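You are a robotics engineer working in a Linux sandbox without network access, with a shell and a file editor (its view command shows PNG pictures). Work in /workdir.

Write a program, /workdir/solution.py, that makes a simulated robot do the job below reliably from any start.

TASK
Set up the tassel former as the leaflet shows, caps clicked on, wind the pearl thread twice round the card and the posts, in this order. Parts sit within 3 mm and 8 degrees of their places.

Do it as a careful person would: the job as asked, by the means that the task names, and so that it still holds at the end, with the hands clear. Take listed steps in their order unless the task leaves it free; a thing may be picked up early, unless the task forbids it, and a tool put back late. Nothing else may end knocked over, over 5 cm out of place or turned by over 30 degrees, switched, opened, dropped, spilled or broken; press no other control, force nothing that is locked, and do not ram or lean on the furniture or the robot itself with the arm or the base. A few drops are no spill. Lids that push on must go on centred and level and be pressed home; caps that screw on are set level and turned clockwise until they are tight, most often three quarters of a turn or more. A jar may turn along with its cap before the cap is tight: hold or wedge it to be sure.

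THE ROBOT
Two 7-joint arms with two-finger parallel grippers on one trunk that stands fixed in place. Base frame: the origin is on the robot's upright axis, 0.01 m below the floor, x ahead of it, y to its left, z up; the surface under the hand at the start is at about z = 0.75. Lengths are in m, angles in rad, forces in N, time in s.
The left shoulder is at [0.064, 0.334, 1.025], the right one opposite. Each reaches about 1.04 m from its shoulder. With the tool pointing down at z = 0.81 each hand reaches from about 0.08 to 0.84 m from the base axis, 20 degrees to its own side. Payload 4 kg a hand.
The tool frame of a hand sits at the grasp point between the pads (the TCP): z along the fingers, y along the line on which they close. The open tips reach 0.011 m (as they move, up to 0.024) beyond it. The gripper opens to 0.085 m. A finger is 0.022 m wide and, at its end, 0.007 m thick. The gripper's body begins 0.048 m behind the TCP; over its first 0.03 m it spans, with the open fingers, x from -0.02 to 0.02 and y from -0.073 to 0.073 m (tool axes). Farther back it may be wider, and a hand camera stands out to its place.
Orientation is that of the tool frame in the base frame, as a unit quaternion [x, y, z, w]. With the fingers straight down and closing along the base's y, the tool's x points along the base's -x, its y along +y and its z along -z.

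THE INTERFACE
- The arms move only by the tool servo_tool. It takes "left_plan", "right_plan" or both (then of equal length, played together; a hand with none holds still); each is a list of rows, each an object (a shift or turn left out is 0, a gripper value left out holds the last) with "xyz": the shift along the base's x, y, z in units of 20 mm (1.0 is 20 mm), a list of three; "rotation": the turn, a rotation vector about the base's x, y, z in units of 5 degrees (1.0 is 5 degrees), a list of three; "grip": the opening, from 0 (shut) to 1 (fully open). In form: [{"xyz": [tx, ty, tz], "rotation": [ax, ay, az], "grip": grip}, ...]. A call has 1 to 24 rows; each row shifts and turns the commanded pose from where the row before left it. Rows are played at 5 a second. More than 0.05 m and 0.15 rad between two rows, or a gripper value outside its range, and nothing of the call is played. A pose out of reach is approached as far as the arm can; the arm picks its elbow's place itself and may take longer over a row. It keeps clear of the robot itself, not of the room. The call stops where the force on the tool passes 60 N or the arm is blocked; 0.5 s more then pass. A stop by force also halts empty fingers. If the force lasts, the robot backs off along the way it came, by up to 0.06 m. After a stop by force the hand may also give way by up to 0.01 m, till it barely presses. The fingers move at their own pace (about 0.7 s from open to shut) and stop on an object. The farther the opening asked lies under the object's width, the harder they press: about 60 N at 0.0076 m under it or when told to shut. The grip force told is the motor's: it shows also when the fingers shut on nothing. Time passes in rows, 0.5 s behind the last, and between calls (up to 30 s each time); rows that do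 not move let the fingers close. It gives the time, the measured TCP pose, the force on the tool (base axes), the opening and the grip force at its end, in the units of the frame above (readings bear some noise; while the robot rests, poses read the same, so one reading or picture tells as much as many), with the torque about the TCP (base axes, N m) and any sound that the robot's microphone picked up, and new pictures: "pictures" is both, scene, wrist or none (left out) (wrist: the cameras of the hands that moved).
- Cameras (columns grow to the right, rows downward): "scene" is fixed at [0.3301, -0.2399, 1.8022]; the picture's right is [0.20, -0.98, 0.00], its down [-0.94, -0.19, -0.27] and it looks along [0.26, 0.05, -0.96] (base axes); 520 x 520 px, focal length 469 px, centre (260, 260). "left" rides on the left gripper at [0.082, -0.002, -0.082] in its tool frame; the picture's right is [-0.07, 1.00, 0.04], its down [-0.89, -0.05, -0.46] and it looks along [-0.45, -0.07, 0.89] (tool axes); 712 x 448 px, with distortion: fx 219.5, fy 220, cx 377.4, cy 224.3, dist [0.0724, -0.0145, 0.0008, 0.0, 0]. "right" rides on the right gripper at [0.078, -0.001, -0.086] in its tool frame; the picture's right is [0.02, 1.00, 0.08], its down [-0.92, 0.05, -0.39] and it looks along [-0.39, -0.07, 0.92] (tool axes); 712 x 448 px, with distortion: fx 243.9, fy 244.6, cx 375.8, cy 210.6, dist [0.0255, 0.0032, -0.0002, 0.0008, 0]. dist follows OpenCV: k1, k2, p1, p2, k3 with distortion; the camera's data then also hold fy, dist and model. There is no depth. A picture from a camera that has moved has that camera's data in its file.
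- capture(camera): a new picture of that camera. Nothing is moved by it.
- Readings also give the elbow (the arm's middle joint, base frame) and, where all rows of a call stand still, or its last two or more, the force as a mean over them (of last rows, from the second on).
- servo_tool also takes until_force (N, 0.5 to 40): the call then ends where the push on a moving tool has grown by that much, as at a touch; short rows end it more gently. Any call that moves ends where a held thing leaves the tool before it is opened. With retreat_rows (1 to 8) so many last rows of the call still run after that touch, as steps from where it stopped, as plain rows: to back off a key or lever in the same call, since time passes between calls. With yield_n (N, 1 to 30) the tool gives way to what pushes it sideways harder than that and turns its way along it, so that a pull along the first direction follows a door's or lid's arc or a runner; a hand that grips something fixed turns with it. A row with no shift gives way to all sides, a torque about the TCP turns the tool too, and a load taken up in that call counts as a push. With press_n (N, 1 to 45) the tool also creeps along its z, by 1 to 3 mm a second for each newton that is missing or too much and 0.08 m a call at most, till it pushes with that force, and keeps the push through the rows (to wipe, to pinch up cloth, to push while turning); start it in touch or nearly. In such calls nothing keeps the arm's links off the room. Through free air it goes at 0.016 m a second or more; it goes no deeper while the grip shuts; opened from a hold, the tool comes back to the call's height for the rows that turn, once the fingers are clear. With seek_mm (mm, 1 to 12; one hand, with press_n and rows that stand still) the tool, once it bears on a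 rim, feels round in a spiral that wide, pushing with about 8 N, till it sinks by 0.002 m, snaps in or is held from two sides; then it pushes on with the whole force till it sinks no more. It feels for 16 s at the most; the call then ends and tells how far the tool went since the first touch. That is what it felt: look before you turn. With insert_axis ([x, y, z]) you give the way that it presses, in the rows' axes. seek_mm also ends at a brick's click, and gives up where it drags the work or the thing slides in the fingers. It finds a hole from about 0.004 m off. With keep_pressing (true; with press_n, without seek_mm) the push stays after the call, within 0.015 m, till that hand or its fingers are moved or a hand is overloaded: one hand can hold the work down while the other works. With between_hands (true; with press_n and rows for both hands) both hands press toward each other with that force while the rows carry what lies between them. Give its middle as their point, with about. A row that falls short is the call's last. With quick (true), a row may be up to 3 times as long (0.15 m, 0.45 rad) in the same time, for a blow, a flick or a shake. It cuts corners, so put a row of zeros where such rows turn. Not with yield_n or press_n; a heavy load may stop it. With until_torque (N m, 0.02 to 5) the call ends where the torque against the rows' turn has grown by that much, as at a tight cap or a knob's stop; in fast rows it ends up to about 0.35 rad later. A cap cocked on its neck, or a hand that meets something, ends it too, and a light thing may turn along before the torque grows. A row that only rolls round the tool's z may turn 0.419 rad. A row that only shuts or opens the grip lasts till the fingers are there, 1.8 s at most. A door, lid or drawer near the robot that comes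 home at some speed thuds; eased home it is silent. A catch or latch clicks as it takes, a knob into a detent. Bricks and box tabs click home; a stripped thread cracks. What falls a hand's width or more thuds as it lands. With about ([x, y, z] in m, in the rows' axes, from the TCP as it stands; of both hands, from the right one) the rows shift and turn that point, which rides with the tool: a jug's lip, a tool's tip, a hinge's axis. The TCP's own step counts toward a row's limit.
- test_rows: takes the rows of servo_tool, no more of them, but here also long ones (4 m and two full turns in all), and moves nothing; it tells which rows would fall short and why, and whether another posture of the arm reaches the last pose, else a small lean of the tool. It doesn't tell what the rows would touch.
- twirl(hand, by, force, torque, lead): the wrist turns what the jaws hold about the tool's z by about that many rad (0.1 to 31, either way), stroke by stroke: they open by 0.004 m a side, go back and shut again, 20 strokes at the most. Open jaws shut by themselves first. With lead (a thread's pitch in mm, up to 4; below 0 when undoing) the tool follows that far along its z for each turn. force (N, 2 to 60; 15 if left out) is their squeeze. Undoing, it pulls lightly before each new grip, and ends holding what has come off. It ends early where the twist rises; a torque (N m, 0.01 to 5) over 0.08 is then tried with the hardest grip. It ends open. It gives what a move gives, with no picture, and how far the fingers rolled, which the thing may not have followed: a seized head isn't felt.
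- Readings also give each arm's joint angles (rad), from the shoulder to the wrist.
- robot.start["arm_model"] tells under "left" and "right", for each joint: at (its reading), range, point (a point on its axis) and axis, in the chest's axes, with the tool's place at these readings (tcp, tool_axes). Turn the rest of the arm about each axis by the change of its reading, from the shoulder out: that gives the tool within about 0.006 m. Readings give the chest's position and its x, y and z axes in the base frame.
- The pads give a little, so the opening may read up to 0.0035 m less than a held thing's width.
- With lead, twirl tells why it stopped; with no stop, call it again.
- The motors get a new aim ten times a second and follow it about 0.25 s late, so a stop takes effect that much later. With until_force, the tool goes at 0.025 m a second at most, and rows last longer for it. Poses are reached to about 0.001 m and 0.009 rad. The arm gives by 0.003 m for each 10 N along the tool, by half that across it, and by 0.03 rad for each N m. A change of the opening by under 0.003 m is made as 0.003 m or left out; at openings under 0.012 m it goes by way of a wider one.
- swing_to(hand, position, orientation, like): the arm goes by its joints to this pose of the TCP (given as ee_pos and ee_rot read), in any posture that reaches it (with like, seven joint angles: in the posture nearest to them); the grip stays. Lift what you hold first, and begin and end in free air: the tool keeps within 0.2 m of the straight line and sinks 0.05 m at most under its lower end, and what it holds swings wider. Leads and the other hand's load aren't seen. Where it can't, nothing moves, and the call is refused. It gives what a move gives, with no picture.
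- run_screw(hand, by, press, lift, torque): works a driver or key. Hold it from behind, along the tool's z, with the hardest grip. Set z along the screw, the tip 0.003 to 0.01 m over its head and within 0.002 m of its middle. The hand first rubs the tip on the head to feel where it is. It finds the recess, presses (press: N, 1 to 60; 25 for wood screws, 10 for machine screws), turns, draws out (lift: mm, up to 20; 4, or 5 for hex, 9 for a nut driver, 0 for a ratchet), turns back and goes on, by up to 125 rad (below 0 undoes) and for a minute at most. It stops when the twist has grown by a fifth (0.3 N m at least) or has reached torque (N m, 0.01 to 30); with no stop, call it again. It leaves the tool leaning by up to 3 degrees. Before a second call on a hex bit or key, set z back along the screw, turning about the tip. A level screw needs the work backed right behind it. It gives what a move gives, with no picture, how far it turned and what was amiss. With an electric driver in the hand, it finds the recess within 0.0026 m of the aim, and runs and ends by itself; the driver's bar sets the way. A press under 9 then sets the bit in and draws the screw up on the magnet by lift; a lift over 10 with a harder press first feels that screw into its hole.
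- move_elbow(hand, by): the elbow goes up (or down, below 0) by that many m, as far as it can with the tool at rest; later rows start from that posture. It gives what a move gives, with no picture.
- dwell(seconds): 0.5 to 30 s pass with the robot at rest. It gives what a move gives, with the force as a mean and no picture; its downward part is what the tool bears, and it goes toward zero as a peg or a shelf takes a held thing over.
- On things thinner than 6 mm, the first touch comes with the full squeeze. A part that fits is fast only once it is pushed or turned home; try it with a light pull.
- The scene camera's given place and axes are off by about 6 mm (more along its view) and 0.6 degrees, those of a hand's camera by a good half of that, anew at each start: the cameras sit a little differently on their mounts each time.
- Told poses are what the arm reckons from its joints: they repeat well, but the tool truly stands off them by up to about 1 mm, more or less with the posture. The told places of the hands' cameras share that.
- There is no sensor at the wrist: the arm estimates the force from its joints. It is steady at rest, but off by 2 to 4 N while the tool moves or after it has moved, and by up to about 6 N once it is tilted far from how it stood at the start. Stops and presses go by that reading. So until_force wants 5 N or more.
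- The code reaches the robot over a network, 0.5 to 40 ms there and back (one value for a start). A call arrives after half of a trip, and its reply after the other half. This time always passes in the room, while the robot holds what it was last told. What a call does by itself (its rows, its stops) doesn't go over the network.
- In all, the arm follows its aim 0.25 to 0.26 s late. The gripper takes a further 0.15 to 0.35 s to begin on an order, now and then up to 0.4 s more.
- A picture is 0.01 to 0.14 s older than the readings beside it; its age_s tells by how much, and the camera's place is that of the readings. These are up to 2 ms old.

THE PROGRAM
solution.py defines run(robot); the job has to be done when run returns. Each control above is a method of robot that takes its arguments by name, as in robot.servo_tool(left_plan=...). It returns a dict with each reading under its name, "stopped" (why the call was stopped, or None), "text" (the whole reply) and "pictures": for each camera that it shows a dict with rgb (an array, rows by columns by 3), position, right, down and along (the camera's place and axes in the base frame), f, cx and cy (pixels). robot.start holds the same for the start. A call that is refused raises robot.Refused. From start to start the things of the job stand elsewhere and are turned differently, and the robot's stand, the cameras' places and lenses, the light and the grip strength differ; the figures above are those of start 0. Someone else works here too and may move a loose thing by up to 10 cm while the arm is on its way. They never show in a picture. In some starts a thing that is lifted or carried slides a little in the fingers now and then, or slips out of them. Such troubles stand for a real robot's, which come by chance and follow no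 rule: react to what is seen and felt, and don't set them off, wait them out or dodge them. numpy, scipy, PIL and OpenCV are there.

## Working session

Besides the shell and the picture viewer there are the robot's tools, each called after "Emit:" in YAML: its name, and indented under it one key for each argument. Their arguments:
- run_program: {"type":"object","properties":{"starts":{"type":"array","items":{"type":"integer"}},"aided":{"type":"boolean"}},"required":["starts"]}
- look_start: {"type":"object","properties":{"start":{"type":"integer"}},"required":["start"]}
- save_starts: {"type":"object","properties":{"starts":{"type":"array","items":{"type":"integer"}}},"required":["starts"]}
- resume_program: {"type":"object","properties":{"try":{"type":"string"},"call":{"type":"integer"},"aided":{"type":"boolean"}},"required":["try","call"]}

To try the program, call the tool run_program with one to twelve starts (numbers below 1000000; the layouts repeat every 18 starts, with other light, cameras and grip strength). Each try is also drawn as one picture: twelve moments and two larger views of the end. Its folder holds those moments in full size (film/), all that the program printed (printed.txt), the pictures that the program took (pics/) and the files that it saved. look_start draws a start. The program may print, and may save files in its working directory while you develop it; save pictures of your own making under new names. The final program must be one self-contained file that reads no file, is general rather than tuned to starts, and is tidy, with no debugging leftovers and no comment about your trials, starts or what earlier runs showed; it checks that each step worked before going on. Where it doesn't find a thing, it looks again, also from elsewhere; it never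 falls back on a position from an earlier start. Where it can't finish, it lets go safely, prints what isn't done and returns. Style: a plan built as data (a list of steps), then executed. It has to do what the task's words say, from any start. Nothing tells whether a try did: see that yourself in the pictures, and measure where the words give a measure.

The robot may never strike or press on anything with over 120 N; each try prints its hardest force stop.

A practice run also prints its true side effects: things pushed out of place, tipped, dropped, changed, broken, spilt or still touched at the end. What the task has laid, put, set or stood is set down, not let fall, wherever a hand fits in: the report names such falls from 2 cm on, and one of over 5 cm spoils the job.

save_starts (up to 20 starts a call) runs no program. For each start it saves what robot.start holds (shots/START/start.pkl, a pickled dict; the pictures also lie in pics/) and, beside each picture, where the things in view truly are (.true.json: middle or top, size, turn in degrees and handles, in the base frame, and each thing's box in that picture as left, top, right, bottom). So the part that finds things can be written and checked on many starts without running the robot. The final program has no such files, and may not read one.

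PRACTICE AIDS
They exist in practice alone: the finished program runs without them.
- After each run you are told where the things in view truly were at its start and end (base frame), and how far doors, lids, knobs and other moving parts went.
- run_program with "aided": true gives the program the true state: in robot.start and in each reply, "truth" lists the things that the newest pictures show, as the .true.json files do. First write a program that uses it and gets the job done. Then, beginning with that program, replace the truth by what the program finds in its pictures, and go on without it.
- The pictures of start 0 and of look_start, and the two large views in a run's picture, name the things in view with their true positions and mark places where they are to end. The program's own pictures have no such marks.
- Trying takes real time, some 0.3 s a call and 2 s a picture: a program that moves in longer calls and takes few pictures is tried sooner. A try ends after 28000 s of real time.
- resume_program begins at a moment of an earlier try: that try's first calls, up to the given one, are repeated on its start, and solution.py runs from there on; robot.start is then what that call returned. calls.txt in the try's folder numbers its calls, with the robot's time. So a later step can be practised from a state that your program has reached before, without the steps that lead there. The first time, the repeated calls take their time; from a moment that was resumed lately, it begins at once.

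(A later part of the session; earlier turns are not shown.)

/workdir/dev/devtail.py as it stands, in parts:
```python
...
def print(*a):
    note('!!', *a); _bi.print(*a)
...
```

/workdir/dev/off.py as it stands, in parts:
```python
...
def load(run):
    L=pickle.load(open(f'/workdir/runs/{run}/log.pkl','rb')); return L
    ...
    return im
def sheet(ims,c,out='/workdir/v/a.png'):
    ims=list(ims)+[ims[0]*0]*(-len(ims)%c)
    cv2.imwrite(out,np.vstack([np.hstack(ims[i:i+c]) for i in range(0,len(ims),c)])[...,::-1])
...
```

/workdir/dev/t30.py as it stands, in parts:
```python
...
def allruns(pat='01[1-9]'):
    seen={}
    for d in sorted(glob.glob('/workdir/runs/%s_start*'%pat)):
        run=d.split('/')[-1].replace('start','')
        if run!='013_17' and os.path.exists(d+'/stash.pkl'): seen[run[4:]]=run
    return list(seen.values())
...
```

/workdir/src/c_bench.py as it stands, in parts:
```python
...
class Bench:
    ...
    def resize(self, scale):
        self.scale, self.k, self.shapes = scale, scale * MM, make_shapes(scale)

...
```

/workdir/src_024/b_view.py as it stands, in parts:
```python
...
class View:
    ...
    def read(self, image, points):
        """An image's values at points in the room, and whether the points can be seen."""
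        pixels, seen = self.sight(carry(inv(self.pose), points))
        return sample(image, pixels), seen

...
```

Emit:
run_program:
  starts: [2000,2001,2002,2003,2004,2005,2006,2007,2008,2009,2010,2011]

```text
start 2000: the program ran to its end; ended at 718 s after 297 calls; force stops 0; side effects: none; picture: runs/024_start2000/film.png
truly, at the start (base frame, m): grooved post middle [0.673, -0.264, 0.8], turned 86.0 degrees; post collar middle [0.58, 0.04, 0.749], turned 84.0 degrees; grooved post middle [0.669, -0.325, 0.8], turned 86.0 degrees; post collar middle [0.487, -0.022, 0.739], turned -68.0 degrees; laminate former card middle [0.602, -0.29, 0.781], turned -94.0 degrees; red post cap middle [0.531, -0.11, 0.751], turned 33.0 degrees; red post cap middle [0.525, -0.412, 0.742], turned 81.0 degrees; pearl thread middle [0.761, 0.244, 0.737]; card top [0.631, -0.083, 0.817], turned 79.0 degrees; winding stand middle [0.625, -0.11, 0.76], turned -101.0 degrees; maroon winding board middle [0.616, -0.133, 0.747], turned -94.0 degrees; teal end bead middle [0.657, 0.332, 0.743], turned 125.0 degrees; pink kurti middle [0.599, -0.666, 0.765], its own corners (two of the hem, then the upper outer ends) [[0.599, -0.586, 0.735], [0.603, -0.659, 0.735], [0.497, -0.708, 0.735], [0.679, -0.616, 0.735]], the middle of its top edge [0.57, -0.748, 0.739], 20% lying open; reel holder middle [0.893, 0.147, 0.757], turned -97.0 degrees
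truly, at the end (base frame, m): grooved post middle [0.62, -0.137, 0.815], turned 79.0 degrees; post collar middle [0.62, -0.138, 0.783], turned 78.0 degrees; grooved post middle [0.63, -0.083, 0.815], turned 79.0 degrees; post collar middle [0.631, -0.083, 0.783], turned -101.0 degrees; laminate former card middle [0.625, -0.11, 0.826], turned -101.0 degrees; red post cap middle [0.62, -0.137, 0.873], turned 51.0 degrees; red post cap middle [0.63, -0.083, 0.873], turned 141.0 degrees; pearl thread middle [0.704, -0.026, 0.767]; card top [0.631, -0.083, 0.817], turned 79.0 degrees; pink kurti middle [0.599, -0.666, 0.765], its own corners (two of the hem, then the upper outer ends) [[0.599, -0.586, 0.735], [0.603, -0.659, 0.735], [0.497, -0.708, 0.735], [0.679, -0.616, 0.735]], the middle of its top edge [0.57, -0.748, 0.739], 20% lying open; teal end bead middle [0.59, -0.211, 0.751], turned -14.0 degrees; maroon winding board middle [0.616, -0.133, 0.747], turned -94.0 degrees
The former is set up and the thread is wound twice round it.

start 2001: the program ran to its end; ended at 818 s after 339 calls; force stops 0; side effects: none; picture: runs/024_start2001/film.png
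truly, at the start (base frame, m): grooved post middle [0.669, -0.257, 0.801], turned 85.0 degrees; post collar middle [0.499, 0.167, 0.739], turned 23.0 degrees; grooved post middle [0.684, -0.296, 0.801], turned 92.0 degrees; post collar middle [0.515, -0.059, 0.749], turned 172.0 degrees; laminate former card middle [0.613, -0.268, 0.781], turned -88.0 degrees; red post cap middle [0.629, -0.348, 0.742], turned -136.0 degrees; red post cap middle [0.538, -0.332, 0.751], turned 15.0 degrees; pearl thread middle [0.704, 0.316, 0.737]; card top [0.613, -0.091, 0.817], turned 94.0 degrees; winding stand middle [0.615, -0.119, 0.76], turned -86.0 degrees; maroon winding board middle [0.609, -0.108, 0.747], turned -88.0 degrees
truly, at the end (base frame, m): grooved post middle [0.618, -0.147, 0.816], turned 94.0 degrees; post collar middle [0.614, -0.091, 0.783], turned -86.0 degrees; grooved post middle [0.613, -0.091, 0.816], turned 94.0 degrees; post collar middle [0.617, -0.147, 0.783], turned 94.0 degrees; laminate former card middle [0.615, -0.119, 0.827], turned -85.0 degrees; red post cap middle [0.613, -0.092, 0.875], turned 28.0 degrees; red post cap middle [0.618, -0.147, 0.875], turned 23.0 degrees; pearl thread middle [0.687, -0.024, 0.769]; card top [0.613, -0.091, 0.817], turned 94.0 degrees; pink kurti middle [0.65, -0.64, 0.765], its own corners (two of the hem, then the upper outer ends) [[0.642, -0.561, 0.735], [0.653, -0.632, 0.735], [0.554, -0.693, 0.734], [0.725, -0.582, 0.734]], the middle of its top edge [0.631, -0.724, 0.738], 20% lying open; teal end bead middle [0.575, -0.219, 0.75], turned -17.0 degrees; winding stand middle [0.615, -0.119, 0.76], turned -86.0 degrees
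left post in its socket: the post slipped out of the fingers
The former is set up and the thread is wound twice round it.

start 2002: the program ran to its end; ended at 705 s after 316 calls; force stops 0; side effects: none; picture: runs/024_start2002/film.png
truly, at the start (base frame, m): grooved post middle [0.78, -0.223, 0.81], turned 94.0 degrees; post collar middle [0.668, 0.103, 0.756], turned 102.0 degrees; grooved post middle [0.763, -0.299, 0.81], turned 77.0 degrees; post collar middle [0.619, -0.188, 0.756], turned -172.0 degrees; laminate former card middle [0.711, -0.261, 0.79], turned -86.0 degrees; red post cap middle [0.568, -0.143, 0.749], turned -53.0 degrees; red post cap middle [0.638, -0.115, 0.759], turned -67.0 degrees; pearl thread middle [0.779, 0.268, 0.744]; card top [0.707, -0.051, 0.827], turned 108.0 degrees; teal end bead middle [0.671, 0.353, 0.75], turned 85.0 degrees; winding stand middle [0.716, -0.079, 0.768], turned -72.0 degrees; maroon winding board middle [0.701, -0.096, 0.754], turned -86.0 degrees
truly, at the end (base frame, m): grooved post middle [0.725, -0.106, 0.825], turned 108.0 degrees; post collar middle [0.725, -0.106, 0.792], turned 108.0 degrees; grooved post middle [0.707, -0.051, 0.825], turned 108.0 degrees; post collar middle [0.708, -0.051, 0.792], turned 108.0 degrees; laminate former card middle [0.716, -0.078, 0.837], turned -72.0 degrees; red post cap middle [0.725, -0.105, 0.886], turned -61.0 degrees; pearl thread middle [0.77, 0.02, 0.774]; pink kurti middle [0.761, -0.626, 0.772], its own corners (two of the hem, then the upper outer ends) [[0.751, -0.548, 0.742], [0.765, -0.619, 0.742], [0.667, -0.683, 0.741], [0.834, -0.566, 0.741]], the middle of its top edge [0.745, -0.712, 0.745], 20%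 lying open; teal end bead middle [0.692, -0.188, 0.758], turned -44.0 degrees
The former is set up and the thread is wound twice round it.

start 2003: the program ran to its end; ended at 707 s after 288 calls; force stops 0; side effects: none; picture: runs/024_start2003/film.png
truly, at the start (base frame, m): grooved post middle [0.721, -0.301, 0.814], turned 102.0 degrees; post collar middle [0.572, 0.047, 0.759], turned 112.0 degrees; grooved post middle [0.685, -0.402, 0.814], turned 84.0 degrees; post collar middle [0.586, -0.015, 0.761], turned -67.0 degrees; laminate former card middle [0.643, -0.354, 0.794], turned -97.0 degrees; red post cap middle [0.528, -0.463, 0.754], turned 84.0 degrees; red post cap middle [0.546, -0.073, 0.754], turned 60.0 degrees; pearl thread middle [0.913, 0.178, 0.748]; card top [0.688, -0.172, 0.831], turned 73.0 degrees; winding stand middle [0.679, -0.2, 0.772], turned -107.0 degrees; maroon winding board middle [0.665, -0.191, 0.759], turned -97.0 degrees; pink kurti middle [0.622, -0.722, 0.777], its own corners (two of the hem, then the upper outer ends) [[0.627, -0.643, 0.746], [0.627, -0.716, 0.746], [0.519, -0.76, 0.746], [0.705, -0.677, 0.746]], the middle of its top edge [0.59, -0.803, 0.75], 20% lying open
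truly, at the end (base frame, m): grooved post middle [0.671, -0.227, 0.83], turned 73.0 degrees; post collar middle [0.688, -0.172, 0.796], turned 73.0 degrees; grooved post middle [0.688, -0.173, 0.83], turned 73.0 degrees; post collar middle [0.67, -0.228, 0.796], turned -107.0 degrees; laminate former card middle [0.679, -0.2, 0.841], turned -106.0 degrees; red post cap middle [0.671, -0.227, 0.89], turned 122.0 degrees; red post cap middle [0.687, -0.173, 0.89], turned 129.0 degrees; pearl thread middle [0.76, -0.101, 0.779]; card top [0.688, -0.172, 0.831], turned 73.0 degrees; teal end bead middle [0.641, -0.29, 0.764], turned 8.0 degrees; pink kurti middle [0.622, -0.722, 0.777], its own corners (two of the hem, then the upper outer ends) [[0.627, -0.643, 0.746], [0.627, -0.716, 0.746], [0.519, -0.76, 0.746], [0.705, -0.677, 0.746]], the middle of its top edge [0.59, -0.803, 0.75], 20% lying open; winding stand middle [0.679, -0.2, 0.772], turned -107.0 degrees; maroon winding board middle [0.665, -0.191, 0.759], turned -97.0 degrees
The former is set up and the thread is wound twice round it.

start 2004: the program ran to its end; ended at 777 s after 328 calls; force stops 0; side effects: none; picture: runs/024_start2004/film.png
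truly, at the start (base frame, m): grooved post middle [0.704, -0.286, 0.806], turned 74.0 degrees; post collar middle [0.678, 0.093, 0.751], turned 139.0 degrees; grooved post middle [0.727, -0.344, 0.806], turned 89.0 degrees; post collar middle [0.53, -0.288, 0.75], turned -67.0 degrees; laminate former card middle [0.658, -0.312, 0.787], turned -91.0 degrees; red post cap middle [0.595, -0.183, 0.757], turned 62.0 degrees; red post cap middle [0.686, -0.405, 0.748], turned 171.0 degrees; pearl thread middle [0.726, 0.164, 0.743]; card top [0.688, -0.124, 0.823], turned 88.0 degrees; teal end bead middle [0.634, 0.253, 0.749], turned 129.0 degrees; winding stand middle [0.687, -0.152, 0.766], turned -92.0 degrees; maroon winding board middle [0.665, -0.151, 0.752], turned -91.0 degrees; reel holder middle [0.86, 0.162, 0.762], turned -77.0 degrees
truly, at the end (base frame, m): grooved post middle [0.686, -0.18, 0.822], turned 88.0 degrees; post collar middle [0.688, -0.124, 0.789], turned 87.0 degrees; grooved post middle [0.688, -0.124, 0.822], turned 88.0 degrees; post collar middle [0.685, -0.181, 0.789], turned -93.0 degrees; laminate former card middle [0.687, -0.151, 0.833], turned -92.0 degrees; red post cap middle [0.686, -0.179, 0.881], turned 81.0 degrees; red post cap middle [0.688, -0.124, 0.88], turned 152.0 degrees; pearl thread middle [0.73, -0.043, 0.776]; card top [0.688, -0.124, 0.823], turned 88.0 degrees; teal end bead middle [0.618, -0.214, 0.757], turned 103.0 degrees; pink kurti middle [0.671, -0.685, 0.771], its own corners (two of the hem, then the upper outer ends) [[0.668, -0.605, 0.741], [0.675, -0.678, 0.74], [0.571, -0.732, 0.74], [0.749, -0.632, 0.74]], the middle of its top edge [0.646, -0.768, 0.744], 20% lying open; maroon winding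 board middle [0.665, -0.151, 0.752], turned -91.0 degrees; winding stand middle [0.687, -0.152, 0.766], turned -92.0 degrees
collar on the right post: the collar slipped out of the fingers
card in the grooves: the card slipped out of the fingers
The former is set up and the thread is wound twice round it.

start 2005: the program ran to its end; ended at 745 s after 313 calls; force stops 0; side effects: none; picture: runs/024_start2005/film.png
truly, at the start (base frame, m): grooved post middle [0.729, -0.201, 0.811], turned 89.0 degrees; post collar middle [0.571, -0.165, 0.761], turned -65.0 degrees; grooved post middle [0.735, -0.234, 0.811], turned 100.0 degrees; post collar middle [0.58, 0.187, 0.751], turned -98.0 degrees; laminate former card middle [0.661, -0.231, 0.792], turned -91.0 degrees; red post cap middle [0.728, -0.391, 0.754], turned -98.0 degrees; red post cap middle [0.643, -0.355, 0.754], turned -3.0 degrees; pearl thread middle [0.779, 0.29, 0.749]; card top [0.666, -0.064, 0.828], turned 95.0 degrees; winding stand middle [0.669, -0.092, 0.772], turned -85.0 degrees; maroon winding board middle [0.666, -0.074, 0.759], turned -91.0 degrees; teal end bead middle [0.601, 0.337, 0.755], turned 128.0 degrees
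truly, at the end (base frame, m): grooved post middle [0.667, -0.064, 0.826], turned 95.0 degrees; post collar middle [0.667, -0.064, 0.794], turned -85.0 degrees; grooved post middle [0.671, -0.119, 0.826], turned 95.0 degrees; post collar middle [0.671, -0.119, 0.794], turned -86.0 degrees; laminate former card middle [0.669, -0.092, 0.837], turned -85.0 degrees; red post cap middle [0.667, -0.065, 0.884], turned -22.0 degrees; red post cap middle [0.671, -0.119, 0.884], turned 47.0 degrees; pearl thread middle [0.727, 0.01, 0.778]; card top [0.667, -0.064, 0.828], turned 95.0 degrees; pink kurti middle [0.727, -0.63, 0.777], its own corners (two of the hem, then the upper outer ends) [[0.717, -0.552, 0.747], [0.73, -0.623, 0.747], [0.632, -0.686, 0.747], [0.8, -0.571, 0.747]], the middle of its top edge [0.71, -0.716, 0.751], 20% lying open; teal end bead middle [0.623, -0.187, 0.763], turned 8.0 degrees
card in the grooves: the card slipped out of the fingers
The former is set up and the thread is wound twice round it.

start 2006: the program ran to its end; ended at 733 s after 310 calls; force stops 0; side effects: none; picture: runs/024_start2006/film.png
truly, at the start (base frame, m): grooved post middle [0.708, -0.287, 0.816], turned 89.0 degrees; post collar middle [0.576, 0.067, 0.762], turned -109.0 degrees; grooved post middle [0.711, -0.351, 0.816], turned 92.0 degrees; post collar middle [0.511, -0.232, 0.76], turned -75.0 degrees; laminate former card middle [0.637, -0.322, 0.796], turned -88.0 degrees; red post cap middle [0.526, -0.348, 0.765], turned 157.0 degrees; red post cap middle [0.527, -0.141, 0.765], turned -152.0 degrees; pearl thread middle [0.725, 0.214, 0.751]; card top [0.625, -0.129, 0.833], turned 94.0 degrees; winding stand middle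 [0.626, -0.159, 0.774], turned -86.0 degrees; maroon winding board middle [0.634, -0.156, 0.76], turned -88.0 degrees; teal end bead middle [0.624, 0.274, 0.756], turned -122.0 degrees
truly, at the end (base frame, m): grooved post middle [0.628, -0.187, 0.832], turned 94.0 degrees; post collar middle [0.628, -0.188, 0.798], turned -87.0 degrees; grooved post middle [0.625, -0.129, 0.832], turned 94.0 degrees; post collar middle [0.625, -0.129, 0.798], turned -87.0 degrees; laminate former card middle [0.626, -0.159, 0.843], turned -87.0 degrees; red post cap middle [0.627, -0.187, 0.893], turned -150.0 degrees; red post cap middle [0.625, -0.13, 0.893], turned -67.0 degrees; pearl thread middle [0.676, -0.051, 0.784]; card top [0.625, -0.129, 0.833], turned 94.0 degrees; teal end bead middle [0.585, -0.26, 0.764], turned 22.0 degrees; pink kurti middle [0.675, -0.688, 0.778], its own corners (two of the hem, then the upper outer ends) [[0.667, -0.609, 0.748], [0.678, -0.681, 0.747], [0.578, -0.741, 0.747], [0.749, -0.63, 0.747]], the middle of its top edge [0.655, -0.773, 0.751], 20% lying open; winding stand middle [0.627, -0.158, 0.774], turned -86.0 degrees; maroon winding board middle [0.634, -0.156, 0.76], turned -88.0 degrees
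The former is set up and the thread is wound twice round it.

start 2007: the program ran to its end; ended at 930 s after 383 calls; force stops 0; side effects: none; picture: runs/024_start2007/film.png
truly, at the start (base frame, m): grooved post middle [0.699, -0.367, 0.803], turned 92.0 degrees; post collar middle [0.573, 0.049, 0.74], turned 78.0 degrees; grooved post middle [0.701, -0.431, 0.803], turned 92.0 degrees; post collar middle [0.493, -0.194, 0.746], turned 8.0 degrees; laminate former card middle [0.628, -0.401, 0.783], turned -88.0 degrees; red post cap middle [0.561, -0.488, 0.743], turned 156.0 degrees; red post cap middle [0.498, -0.331, 0.743], turned -2.0 degrees; pearl thread middle [0.682, 0.109, 0.739]; card top [0.614, -0.216, 0.82], turned 102.0 degrees; teal end bead middle [0.533, 0.159, 0.742], turned 144.0 degrees; winding stand middle [0.62, -0.245, 0.762], turned -78.0 degrees; maroon winding board middle [0.626, -0.236, 0.748], turned -88.0 degrees
truly, at the end (base frame, m): grooved post middle [0.625, -0.275, 0.819], turned 102.0 degrees; post collar middle [0.625, -0.276, 0.785], turned 102.0 degrees; grooved post middle [0.613, -0.219, 0.819], turned 102.0 degrees; post collar middle [0.614, -0.219, 0.785], turned -78.0 degrees; laminate former card middle [0.619, -0.247, 0.83], turned -78.0 degrees; red post cap middle [0.625, -0.275, 0.879], turned -84.0 degrees; red post cap middle [0.613, -0.219, 0.879], turned 23.0 degrees; pearl thread middle [0.672, -0.133, 0.768]; card top [0.614, -0.219, 0.82], turned 102.0 degrees; teal end bead middle [0.595, -0.354, 0.752], turned -176.0 degrees; winding stand middle [0.62, -0.247, 0.762], turned -78.0 degrees; maroon winding board middle [0.626, -0.239, 0.748], turned -88.0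 degrees; pink kurti middle [0.661, -0.769, 0.766], its own corners (two of the hem, then the upper outer ends) [[0.654, -0.69, 0.736], [0.664, -0.762, 0.735], [0.564, -0.821, 0.735], [0.736, -0.712, 0.735]], the middle of its top edge [0.64, -0.853, 0.739], 20% lying open
cap clicked on the right post: the cap slipped out of the fingers
cap clicked on the right post: the cap slipped out of the fingers
The former is set up and the thread is wound twice round it.

start 2008: the program ran to its end; ended at 744 s after 308 calls; force stops 0; side effects: none; picture: runs/024_start2008/film.png
truly, at the start (base frame, m): grooved post middle [0.674, -0.28, 0.818], turned 87.0 degrees; post collar middle [0.514, -0.087, 0.765], turned 91.0 degrees; grooved post middle [0.651, -0.337, 0.818], turned 85.0 degrees; post collar middle [0.532, -0.202, 0.765], turned 154.0 degrees; laminate former card middle [0.601, -0.308, 0.798], turned -93.0 degrees; red post cap middle [0.493, -0.262, 0.768], turned 125.0 degrees; red post cap middle [0.516, -0.411, 0.758], turned -171.0 degrees; pearl thread middle [0.733, 0.293, 0.755]; card top [0.624, -0.099, 0.835], turned 73.0 degrees; winding stand middle [0.615, -0.127, 0.777], turned -107.0 degrees; maroon winding board middle [0.613, -0.145, 0.763], turned -93.0 degrees; reel holder middle [0.811, 0.198, 0.772], turned -107.0 degrees; teal end bead middle [0.703, 0.358, 0.759], turned 114.0 degrees; pink kurti middle [0.603, -0.678, 0.781], its own corners (two of the hem, then the upper outer ends) [[0.603, -0.599, 0.751], [0.607, -0.671, 0.751], [0.502, -0.722, 0.75], [0.683, -0.628, 0.75]], the middle of its top edge [0.576, -0.761, 0.754], 20% lying open; yellow thumb nut middle [0.722, -0.356, 1.406], turned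 87.0 degrees; former leaflet middle [0.87, -0.169, 0.882], turned -94.0 degrees
truly, at the end (base frame, m): grooved post middle [0.623, -0.099, 0.834], turned 73.0 degrees; post collar middle [0.606, -0.154, 0.8], turned 73.0 degrees; grooved post middle [0.607, -0.154, 0.834], turned 73.0 degrees; post collar middle [0.624, -0.099, 0.8], turned 73.0 degrees; laminate former card middle [0.615, -0.127, 0.845], turned -106.0 degrees; red post cap middle [0.623, -0.1, 0.894], turned 125.0 degrees; red post cap middle [0.607, -0.154, 0.894], turned -136.0 degrees; pearl thread middle [0.657, -0.007, 0.785]; card top [0.624, -0.099, 0.835], turned 73.0 degrees; pink kurti middle [0.603, -0.678, 0.781], its own corners (two of the hem, then the upper outer ends) [[0.603, -0.599, 0.751], [0.607, -0.671, 0.751], [0.502, -0.722, 0.75], [0.683, -0.628, 0.75]], the middle of its top edge [0.576, -0.761, 0.754], 20% lying open; teal end bead middle [0.575, -0.223, 0.767], turned -107.0 degrees; maroon winding board middle [0.613, -0.145, 0.763], turned -93.0 degrees; winding stand middle [0.615, -0.127, 0.777], turned -107.0 degrees
The former is set up and the thread is wound twice round it.

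start 2009: the program ran to its end; ended at 753 s after 331 calls; force stops 0; side effects: none; picture: runs/024_start2009/film.png
truly, at the start (base frame, m): grooved post middle [0.755, -0.217, 0.799], turned 95.0 degrees; post collar middle [0.595, 0.005, 0.748], turned -7.0 degrees; grooved post middle [0.751, -0.302, 0.799], turned 89.0 degrees; post collar middle [0.55, -0.1, 0.738], turned 159.0 degrees; laminate former card middle [0.682, -0.27, 0.78], turned -91.0 degrees; red post cap middle [0.599, -0.303, 0.751], turned 81.0 degrees; red post cap middle [0.711, -0.399, 0.741], turned 48.0 degrees; pearl thread middle [0.745, 0.311, 0.738]; card top [0.701, -0.078, 0.816], turned 103.0 degrees; winding stand middle [0.708, -0.105, 0.759], turned -77.0 degrees; maroon winding board middle [0.689, -0.111, 0.746], turned -91.0 degrees
truly, at the end (base frame, m): grooved post middle [0.715, -0.132, 0.815], turned 103.0 degrees; post collar middle [0.714, -0.133, 0.782], turned -77.0 degrees; grooved post middle [0.701, -0.078, 0.815], turned 103.0 degrees; post collar middle [0.702, -0.078, 0.782], turned 103.0 degrees; laminate former card middle [0.708, -0.105, 0.826], turned -77.0 degrees; red post cap middle [0.701, -0.078, 0.873], turned 148.0 degrees; red post cap middle [0.715, -0.132, 0.873], turned 124.0 degrees; pearl thread middle [0.732, 0.014, 0.768]; card top [0.702, -0.078, 0.816], turned 103.0 degrees; pink kurti middle [0.695, -0.644, 0.764], its own corners (two of the hem, then the upper outer ends) [[0.693, -0.565, 0.734], [0.699, -0.637, 0.734], [0.596, -0.691, 0.734], [0.774, -0.591, 0.734]], the middle of its top edge [0.671, -0.728, 0.738], 20% lying open; teal end bead middle [0.675, -0.203, 0.75], turned 59.0 degrees
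cap clicked on the right post: the cap slipped out of the fingers
The former is set up and the thread is wound twice round it.

start 2010: the program ran to its end; ended at 721 s after 308 calls; force stops 0; side effects: none; picture: runs/024_start2010/film.png
truly, at the start (base frame, m): grooved post middle [0.767, -0.304, 0.806], turned 84.0 degrees; post collar middle [0.663, 0.121, 0.743], turned -15.0 degrees; grooved post middle [0.761, -0.368, 0.806], turned 84.0 degrees; post collar middle [0.621, -0.155, 0.753], turned -46.0 degrees; laminate former card middle [0.693, -0.329, 0.786], turned -96.0 degrees; red post cap middle [0.751, -0.425, 0.746], turned 146.0 degrees; red post cap middle [0.629, -0.328, 0.756], turned -111.0 degrees; pearl thread middle [0.927, 0.275, 0.74]; card top [0.719, -0.158, 0.823], turned 86.0 degrees; winding stand middle [0.717, -0.187, 0.764], turned -94.0 degrees; maroon winding board middle [0.713, -0.165, 0.751], turned -96.0 degrees; pink kurti middle [0.677, -0.698, 0.769], its own corners (two of the hem, then the upper outer ends) [[0.68, -0.618, 0.738], [0.681, -0.691, 0.738], [0.574, -0.736, 0.738], [0.759, -0.651, 0.738]], the middle of its top edge [0.645, -0.779, 0.742], 20% lying open
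truly, at the end (base frame, m): grooved post middle [0.713, -0.216, 0.822], turned 86.0 degrees; post collar middle [0.719, -0.158, 0.788], turned -95.0 degrees; grooved post middle [0.719, -0.159, 0.822], turned 85.0 degrees; post collar middle [0.714, -0.216, 0.788], turned -94.0 degrees; laminate former card middle [0.716, -0.188, 0.833], turned -96.0 degrees; red post cap middle [0.719, -0.159, 0.882], turned 143.0 degrees; red post cap middle [0.712, -0.216, 0.882], turned -59.0 degrees; pearl thread middle [0.789, -0.094, 0.77]; card top [0.719, -0.158, 0.823], turned 86.0 degrees; teal end bead middle [0.663, -0.285, 0.754], turned -73.0 degrees; pink kurti middle [0.677, -0.698, 0.769], its own corners (two of the hem, then the upper outer ends) [[0.68, -0.618, 0.738], [0.681, -0.691, 0.738], [0.574, -0.736, 0.738], [0.759, -0.651, 0.738]], the middle of its top edge [0.645, -0.779, 0.742], 20% lying open; winding stand middle [0.717, -0.187, 0.764], turned -94.0 degrees
left post in its socket: the post slipped out of the fingers
The former is set up and the thread is wound twice round it.

start 2011: the program ran to its end; ended at 690 s after 283 calls; force stops 0; side effects: none; picture: runs/024_start2011/film.png
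truly, at the start (base frame, m): grooved post middle [0.76, -0.289, 0.816], turned 92.0 degrees; post collar middle [0.55, -0.053, 0.758], turned 48.0 degrees; grooved post middle [0.738, -0.36, 0.816], turned 93.0 degrees; post collar middle [0.59, -0.201, 0.762], turned 51.0 degrees; laminate former card middle [0.69, -0.324, 0.796], turned -88.0 degrees; red post cap middle [0.663, -0.268, 0.765], turned -108.0 degrees; red post cap middle [0.562, -0.308, 0.756], turned -57.0 degrees; pearl thread middle [0.813, 0.227, 0.751]; card top [0.672, -0.117, 0.833], turned 99.0 degrees; winding stand middle [0.677, -0.146, 0.774], turned -81.0 degrees; teal end bead middle [0.663, 0.279, 0.756], turned 108.0 degrees; brass bush middle [0.801, 0.059, 1.405], turned -88.0 degrees; black spacer middle [0.799, 0.119, 1.41], turned -88.0 degrees; brass bush middle [0.803, 0.004, 1.405], turned -88.0 degrees; maroon winding board middle [0.688, -0.16, 0.76], turned -88.0 degrees; brass bush middle [0.804, -0.051, 1.405], turned -88.0 degrees
truly, at the end (base frame, m): grooved post middle [0.672, -0.118, 0.831], turned 100.0 degrees; post collar middle [0.672, -0.118, 0.798], turned -81.0 degrees; grooved post middle [0.682, -0.174, 0.831], turned 100.0 degrees; post collar middle [0.682, -0.175, 0.798], turned 99.0 degrees; laminate former card middle [0.676, -0.146, 0.842], turned -80.0 degrees; red post cap middle [0.682, -0.174, 0.891], turned -105.0 degrees; red post cap middle [0.672, -0.118, 0.891], turned -50.0 degrees; pearl thread middle [0.738, -0.053, 0.78]; card top [0.672, -0.117, 0.833], turned 100.0 degrees; teal end bead middle [0.652, -0.246, 0.764], turned 51.0 degrees; pink kurti middle [0.724, -0.692, 0.779], its own corners (two of the hem, then the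 upper outer ends) [[0.717, -0.613, 0.748], [0.727, -0.685, 0.748], [0.627, -0.744, 0.748], [0.799, -0.635, 0.748]], the middle of its top edge [0.703, -0.777, 0.752], 20% lying open; winding stand middle [0.677, -0.146, 0.774], turned -80.0 degrees; maroon winding board middle [0.688, -0.16, 0.76], turned -88.0 degrees
The former is set up and the thread is wound twice round it.
```

```bash
cd /workdir/dev; cat > lastpics.py <<'E'
# lastpics.py NNN : the program's last front view of the wound former, for each start
import sys,glob,cv2,numpy as np
ims=[]
for d in sorted(glob.glob('/workdir/runs/%s_start*'%sys.argv[1])):
    fs=sorted(glob.glob(d+'/pics/*right.png'),key=lambda f:int(f.split('/')[-1].split('_')[0]))
    im=cv2.imread(fs[-3]); im=(255*(im/255.)**.7).astype(np.uint8)
    r=im.astype(int); m=(r[...,2]>1.7*r[...,1])&(r[...,2]>1.8*r[...,0])&(r[...,2]>150); m[:,:200]=0; m[:,600:]=0
    ys,xs=np.nonzero(m); cx=int(np.clip(np.median(xs),140,570)) if len(xs) else 400; y0=int(np.clip(np.percentile(ys,30)-40,0,168)) if len(xs) else 50
    im=cv2.resize(im[y0:y0+280,cx-140:cx+140],(350,350),interpolation=cv2.INTER_CUBIC); cv2.putText(im,d.split('start')[1],(4,18),0,.6,(0,255,255),2); ims.append(im)
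ims+=[ims[0]*0]*(-len(ims)%4)
cv2.imwrite('/workdir/v/a.png',np.vstack([np.hstack(ims[i:i+4]) for i in range(0,len(ims),4)]))
E
python3 lastpics.py 024; ls ../runs/024_start2004; head -3 ../runs/024_start2004/calls.txt; grep -n -i -E "left the|leav|slip|stop" ../runs/024_start2004/calls.txt ../runs/024_start2005/calls.txt | cut -c1-200 | head -30
```

```text
calls.txt
film
film.png
pics
printed.txt
solution.py
1 10.1 s swing_to
2 19.8 s swing_to
3 21.4 s move_elbow
```

View /workdir/v/a.png

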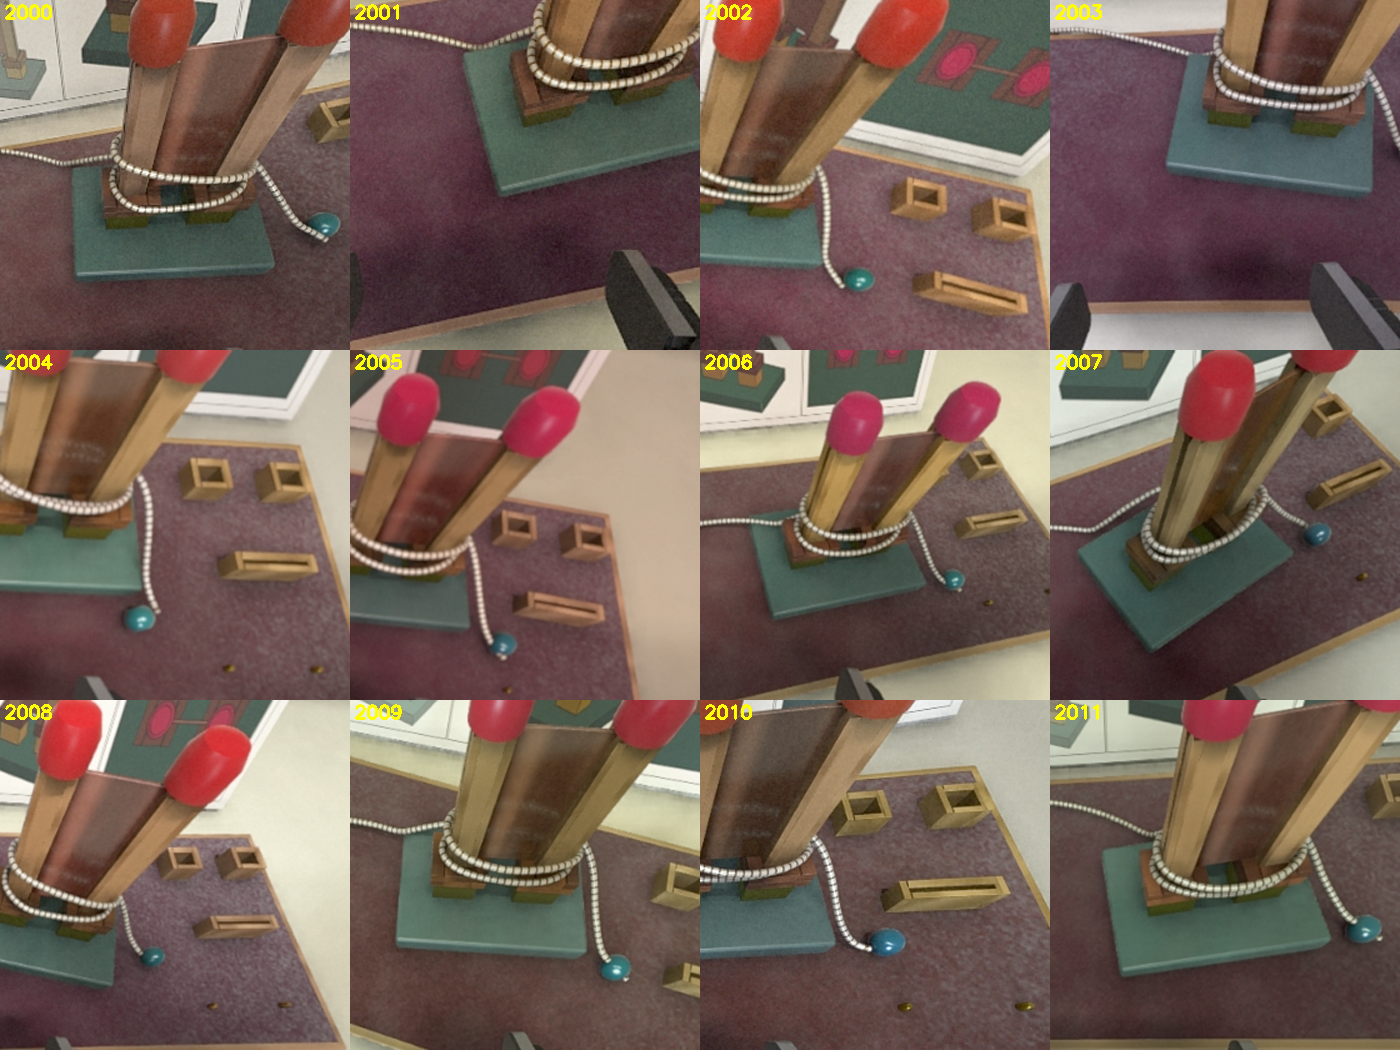

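```bash
cd /workdir/runs; for s in 2004 2005; do echo == $s; awk '{printf "%s:%s:%s ",$1,$2,substr($4,1,3)}' 024_start$s/calls.txt | tr ' ' '\n' | sed -n '155,235p' | tr '\n' ' '; echo; ls 024_start$s/pics | grep png | sed 's/.png//' | awk -F_ '$1>150 && $1<240' | tr '\n' ' '; echo; done
```

```text
== 2004
155:392.7:ser 156:395.9:ser 157:395.9:cap 158:400.2:ser 159:400.2:cap 160:404.3:ser 161:404.3:cap 162:407.8:ser 163:407.8:cap 164:411.6:ser 165:411.7:cap 166:414.6:mov 167:420.0:ser 168:420.0:cap 169:422.5:ser 170:423.6:ser 171:425.1:ser 172:426.6:ser 173:428.5:mov 174:434.8:ser 175:437.3:ser 176:437.3:cap 177:440.4:ser 178:440.4:cap 179:444.0:ser 180:444.1:cap 181:447.1:ser 182:447.1:cap 183:449.8:ser 184:449.8:cap 185:454.7:ser 186:454.7:cap 187:456.0:mov 188:459.4:ser 189:459.4:cap 190:463.2:ser 191:463.2:cap 192:466.4:mov 193:471.6:ser 194:471.6:cap 195:474.1:ser 196:475.2:ser 197:476.5:ser 198:480.9:ser 199:486.8:ser 200:486.8:cap 201:486.9:cap 202:488.7:ser 203:490.5:ser 204:491.4:ser 205:492.1:ser 206:492.1:cap 207:492.2:cap 208:494.3:ser 209:499.6:ser 210:500.8:ser 211:502.3:ser 212:507.6:ser 213:508.3:ser 214:510.4:mov 215:516.7:ser 216:519.1:ser 217:519.1:cap 218:522.3:ser 219:522.3:cap 220:528.1:ser 221:528.1:cap 222:533.3:ser 223:533.3:cap 224:536.3:ser 225:536.3:cap 226:543.9:ser 227:544.0:cap 228:546.4:ser 229:547.7:ser 230:549.1:ser 231:553.4:ser 232:558.4:ser 233:558.4:cap 234:558.5:cap 235:560.2:ser 
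156_right 158_right 161_right 163_right 165_right 168_right 170_right 172_right 179_left 180_right 189_right 191_right 193_right 195_right 197_right 201_right 210_right 212_right 214_right 216_right 218_right 220_right 223_right 226_right 229_right 235_left 236_right 
== 2005
155:387.0:ser 156:387.0:cap 157:393.6:ser 158:393.7:cap 159:396.1:ser 160:397.4:ser 161:398.7:ser 162:401.6:mov 163:403.2:ser 164:405.2:mov 165:411.6:ser 166:413.9:ser 167:413.9:cap 168:417.0:ser 169:417.0:cap 170:420.9:ser 171:420.9:cap 172:424.1:ser 173:424.1:cap 174:426.8:ser 175:426.8:cap 176:432.1:ser 177:432.2:cap 178:433.7:mov 179:437.1:ser 180:437.1:cap 181:440.9:ser 182:440.9:cap 183:447.5:ser 184:447.6:cap 185:449.9:ser 186:451.0:ser 187:453.1:ser 188:455.7:mov 189:459.6:ser 190:465.4:ser 191:466.1:ser 192:466.2:cap 193:466.3:cap 194:468.2:ser 195:473.5:ser 196:474.7:ser 197:476.2:ser 198:481.6:ser 199:482.9:ser 200:485.1:mov 201:491.2:ser 202:493.3:ser 203:493.4:cap 204:496.6:ser 205:496.6:cap 206:501.2:ser 207:501.2:cap 208:504.2:ser 209:504.3:cap 210:509.7:ser 211:509.7:cap 212:516.1:ser 213:516.1:cap 214:518.5:ser 215:524.0:ser 216:525.3:ser 217:529.8:ser 218:534.0:ser 219:534.0:cap 220:534.1:cap 221:535.8:ser 222:535.9:cap 223:536.0:cap 224:538.1:ser 225:541.0:ser 226:542.6:ser 227:543.9:ser 228:545.2:ser 229:546.2:ser 230:548.5:ser 231:549.8:ser 232:550.5:ser 233:554.0:ser 234:555.5:ser 235:559.3:ser 
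152_right 154_right 157_right 160_right 167_left 168_right 177_right 180_right 182_right 184_right 187_right 189_right 199_right 202_right 204_right 206_right 208_right 210_right 213_right 216_right 218_right 227_left 228_right 239_right 
```

```bash
cd /workdir/runs; python3 - <<'E'
import cv2,numpy as np
fs=['024_start2004/pics/%s_right.png'%n for n in (201,214,229)]+['024_start2005/pics/%s_right.png'%n for n in (189,204,218)]
ims=[(255*(cv2.imread(f)/255.)**.7).astype(np.uint8)[:,130:620] for f in fs]
cv2.imwrite('/workdir/v/a.png',np.vstack([np.hstack(ims[:3]),np.hstack(ims[3:])]))
E
cat ../dev/slips.py; cd ../dev; python3 - <<'E'
import glob,pickle,re,numpy as np
for d in sorted(glob.glob('/workdir/runs/0[12]*')):
    try: L=open(d+'/log.txt').read().splitlines()
    except: continue
    for i,l in enumerate(L):
        if 'slipped out' in l and not any('TEST' in x for x in L[max(0,i-4):i]):
            n=int(l.split()[0][1:]); R=pickle.load(open(d+'/rec.pkl','rb')); h=[k for k in R[n][1] if 'plan' in k][0].split('_')[0]
            g=[int(x.split()[0][1:]) for x in L[:i] if ' gap ' in x and x.count(' ')>5 and '[' in x and x.split()[2][0]!='['][-1]
            p=np.array(R[n][2][h+'_ee_pos']); q=np.array(R[g][2][h+'_ee_pos'])
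            print(d.split('/')[-1],l.split('the ')[-2].split()[0],'calls after grip',n-g,'t %.1f'%(R[n][2]['clock']-R[g][2]['clock']),'moved',((p-q)*1000).round(),R[n][2].get('heard'),str(R[n][2]['stopped'])[:40])
E
```

```text
import sys,pickle,glob,re,numpy as np
for d in sorted(glob.glob('/workdir/runs/%s_start*'%sys.argv[1])):
    R=pickle.load(open(d+'/rec.pkl','rb')); L=open(d+'/log.txt').read()
    for m in re.finditer(r'#(\d+) !! .*the (\w+) slipped',L):
        n=int(m[1]); name,kw,r=R[n]; h='left' if 'left_plan' in kw else 'right'
        g=max(i for i in range(n) if R[i][0]=='servo_tool' and 'xyz' not in R[i][1].get(h+'_plan',[{'xyz':0}])[0]); q=R[g][2]
        print(d[-11:],n,m[2],'calls since grip',n-g,'t %.1f'%(r['clock']-q['clock']),'shift',((np.array(r[h+'_ee_pos'])-q[h+'_ee_pos'])*1000).round(),'force',q[h+'_grasp_force'],R[n-1][2].get(h+'_grasp_force'),'gap',q[h+'_finger_gap'],r[h+'_finger_gap'],str(r['stopped'])[11:18])
010_start0 post calls after grip 2 t 4.4 moved [-34. 122. 143.] thud stopped in row 12 (right hand): the held
012_start0 post calls after grip 2 t 3.6 moved [ 21. 145.  43.] None stopped in row 9 (right hand): the held 
012_start0 cap calls after grip 1 t 1.5 moved [-0.  1. 29.] None stopped in row 4 (right hand): the held 
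012_start5 post calls after grip 2 t 4.2 moved [ 81. 115.  42.] None stopped in row 8 (right hand): the held 
012_start7 collar calls after grip 3 t 6.5 moved [  1.  -8. 235.] thud stopped in row 13 (right hand): the held
013_start18 collar calls after grip 2 t 2.9 moved [-0.  1. 95.] None stopped in row 4 (right hand): the held 
013_start5 collar calls after grip 2 t 3.4 moved [  0.  -0. 149.] thud stopped in row 7 (right hand): the held 
013_start5 collar calls after grip 2 t 3.3 moved [  0.  -1. 145.] thud stopped in row 6 (right hand): the held 
013_start5 cap calls after grip 2 t 4.2 moved [ 11.  -7. 172.] thud stopped in row 10 (right hand): the held
014_start23 collar calls after grip 2 t 2.8 moved [ 0. -1. 86.] None stopped in row 3 (right hand): the held 
014_start41 cap calls after grip 2 t 3.6 moved [ -1.   1. 151.] thud stopped in row 7 (right hand): the held 
015_start104 card calls after grip 2 t 6.0 moved [ 38. 170. 116.] None stopped in row 15 (right hand): the held
015_start36 card calls after grip 13 t 19.7 moved [ 12. 150. 115.] None stopped in row 9 (right hand): the force
015_start41 cap calls after grip 2 t 3.6 moved [  0.  -1. 162.] thud stopped in row 8 (right hand): the held 
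015_start41 cap calls after grip 3 t 6.7 moved [  7. -11.  38.] None stopped in row 19 (right hand): the held
016_start36 cap calls after grip 2 t 4.3 moved [ 62.  60. 150.] thud stopped in row 11 (right hand): the held
017_start26 collar calls after grip 2 t 4.5 moved [ 79.  71. 156.] thud stopped in row 13 (left hand): the held 
017_start26 cap calls after grip 2 t 4.6 moved [ 51. -23. 163.] thud stopped in row 13 (right hand): the held
017_start26 cap calls after grip 2 t 3.4 moved [  0.   1. 143.] thud stopped in row 7 (right hand): the held 
018_start116 collar calls after grip 2 t 4.6 moved [ 18. -92. 149.] thud stopped in row 11 (right hand): the held
018_start116 collar calls after grip 2 t 3.2 moved [ -0.   0. 131.] None stopped in row 6 (right hand): the held 
021_start1007 bead calls after grip 3 t 4.6 moved [-2. -9. 40.] None stopped in row 5 (right hand): the held 
021_start1008 post calls after grip 2 t 3.0 moved [22. 56. 35.] None stopped in row 5 (right hand): the held 
021_start1008 post calls after grip 2 t 3.6 moved [ 10. 154.  45.] None stopped in row 9 (right hand): the held 
021_start137 collar calls after grip 2 t 3.6 moved [  2.  -2. 149.] thud stopped in row 8 (right hand): the held 
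021_start139 post calls after grip 6 t 10.5 moved [-62. 185.  47.] None stopped in row 3 (right hand): the held 
023_start18 collar calls after grip 2 t 2.9 moved [ -1.   0. 124.] None stopped in row 5 (left hand): the held t
023_start18 collar calls after grip 2 t 2.8 moved [-0. -0. 83.] None stopped in row 4 (right hand): the held 
023_start23 cap calls after grip 3 t 6.3 moved [ 29. -37. 158.] thud stopped in row 12 (right hand): the held
```

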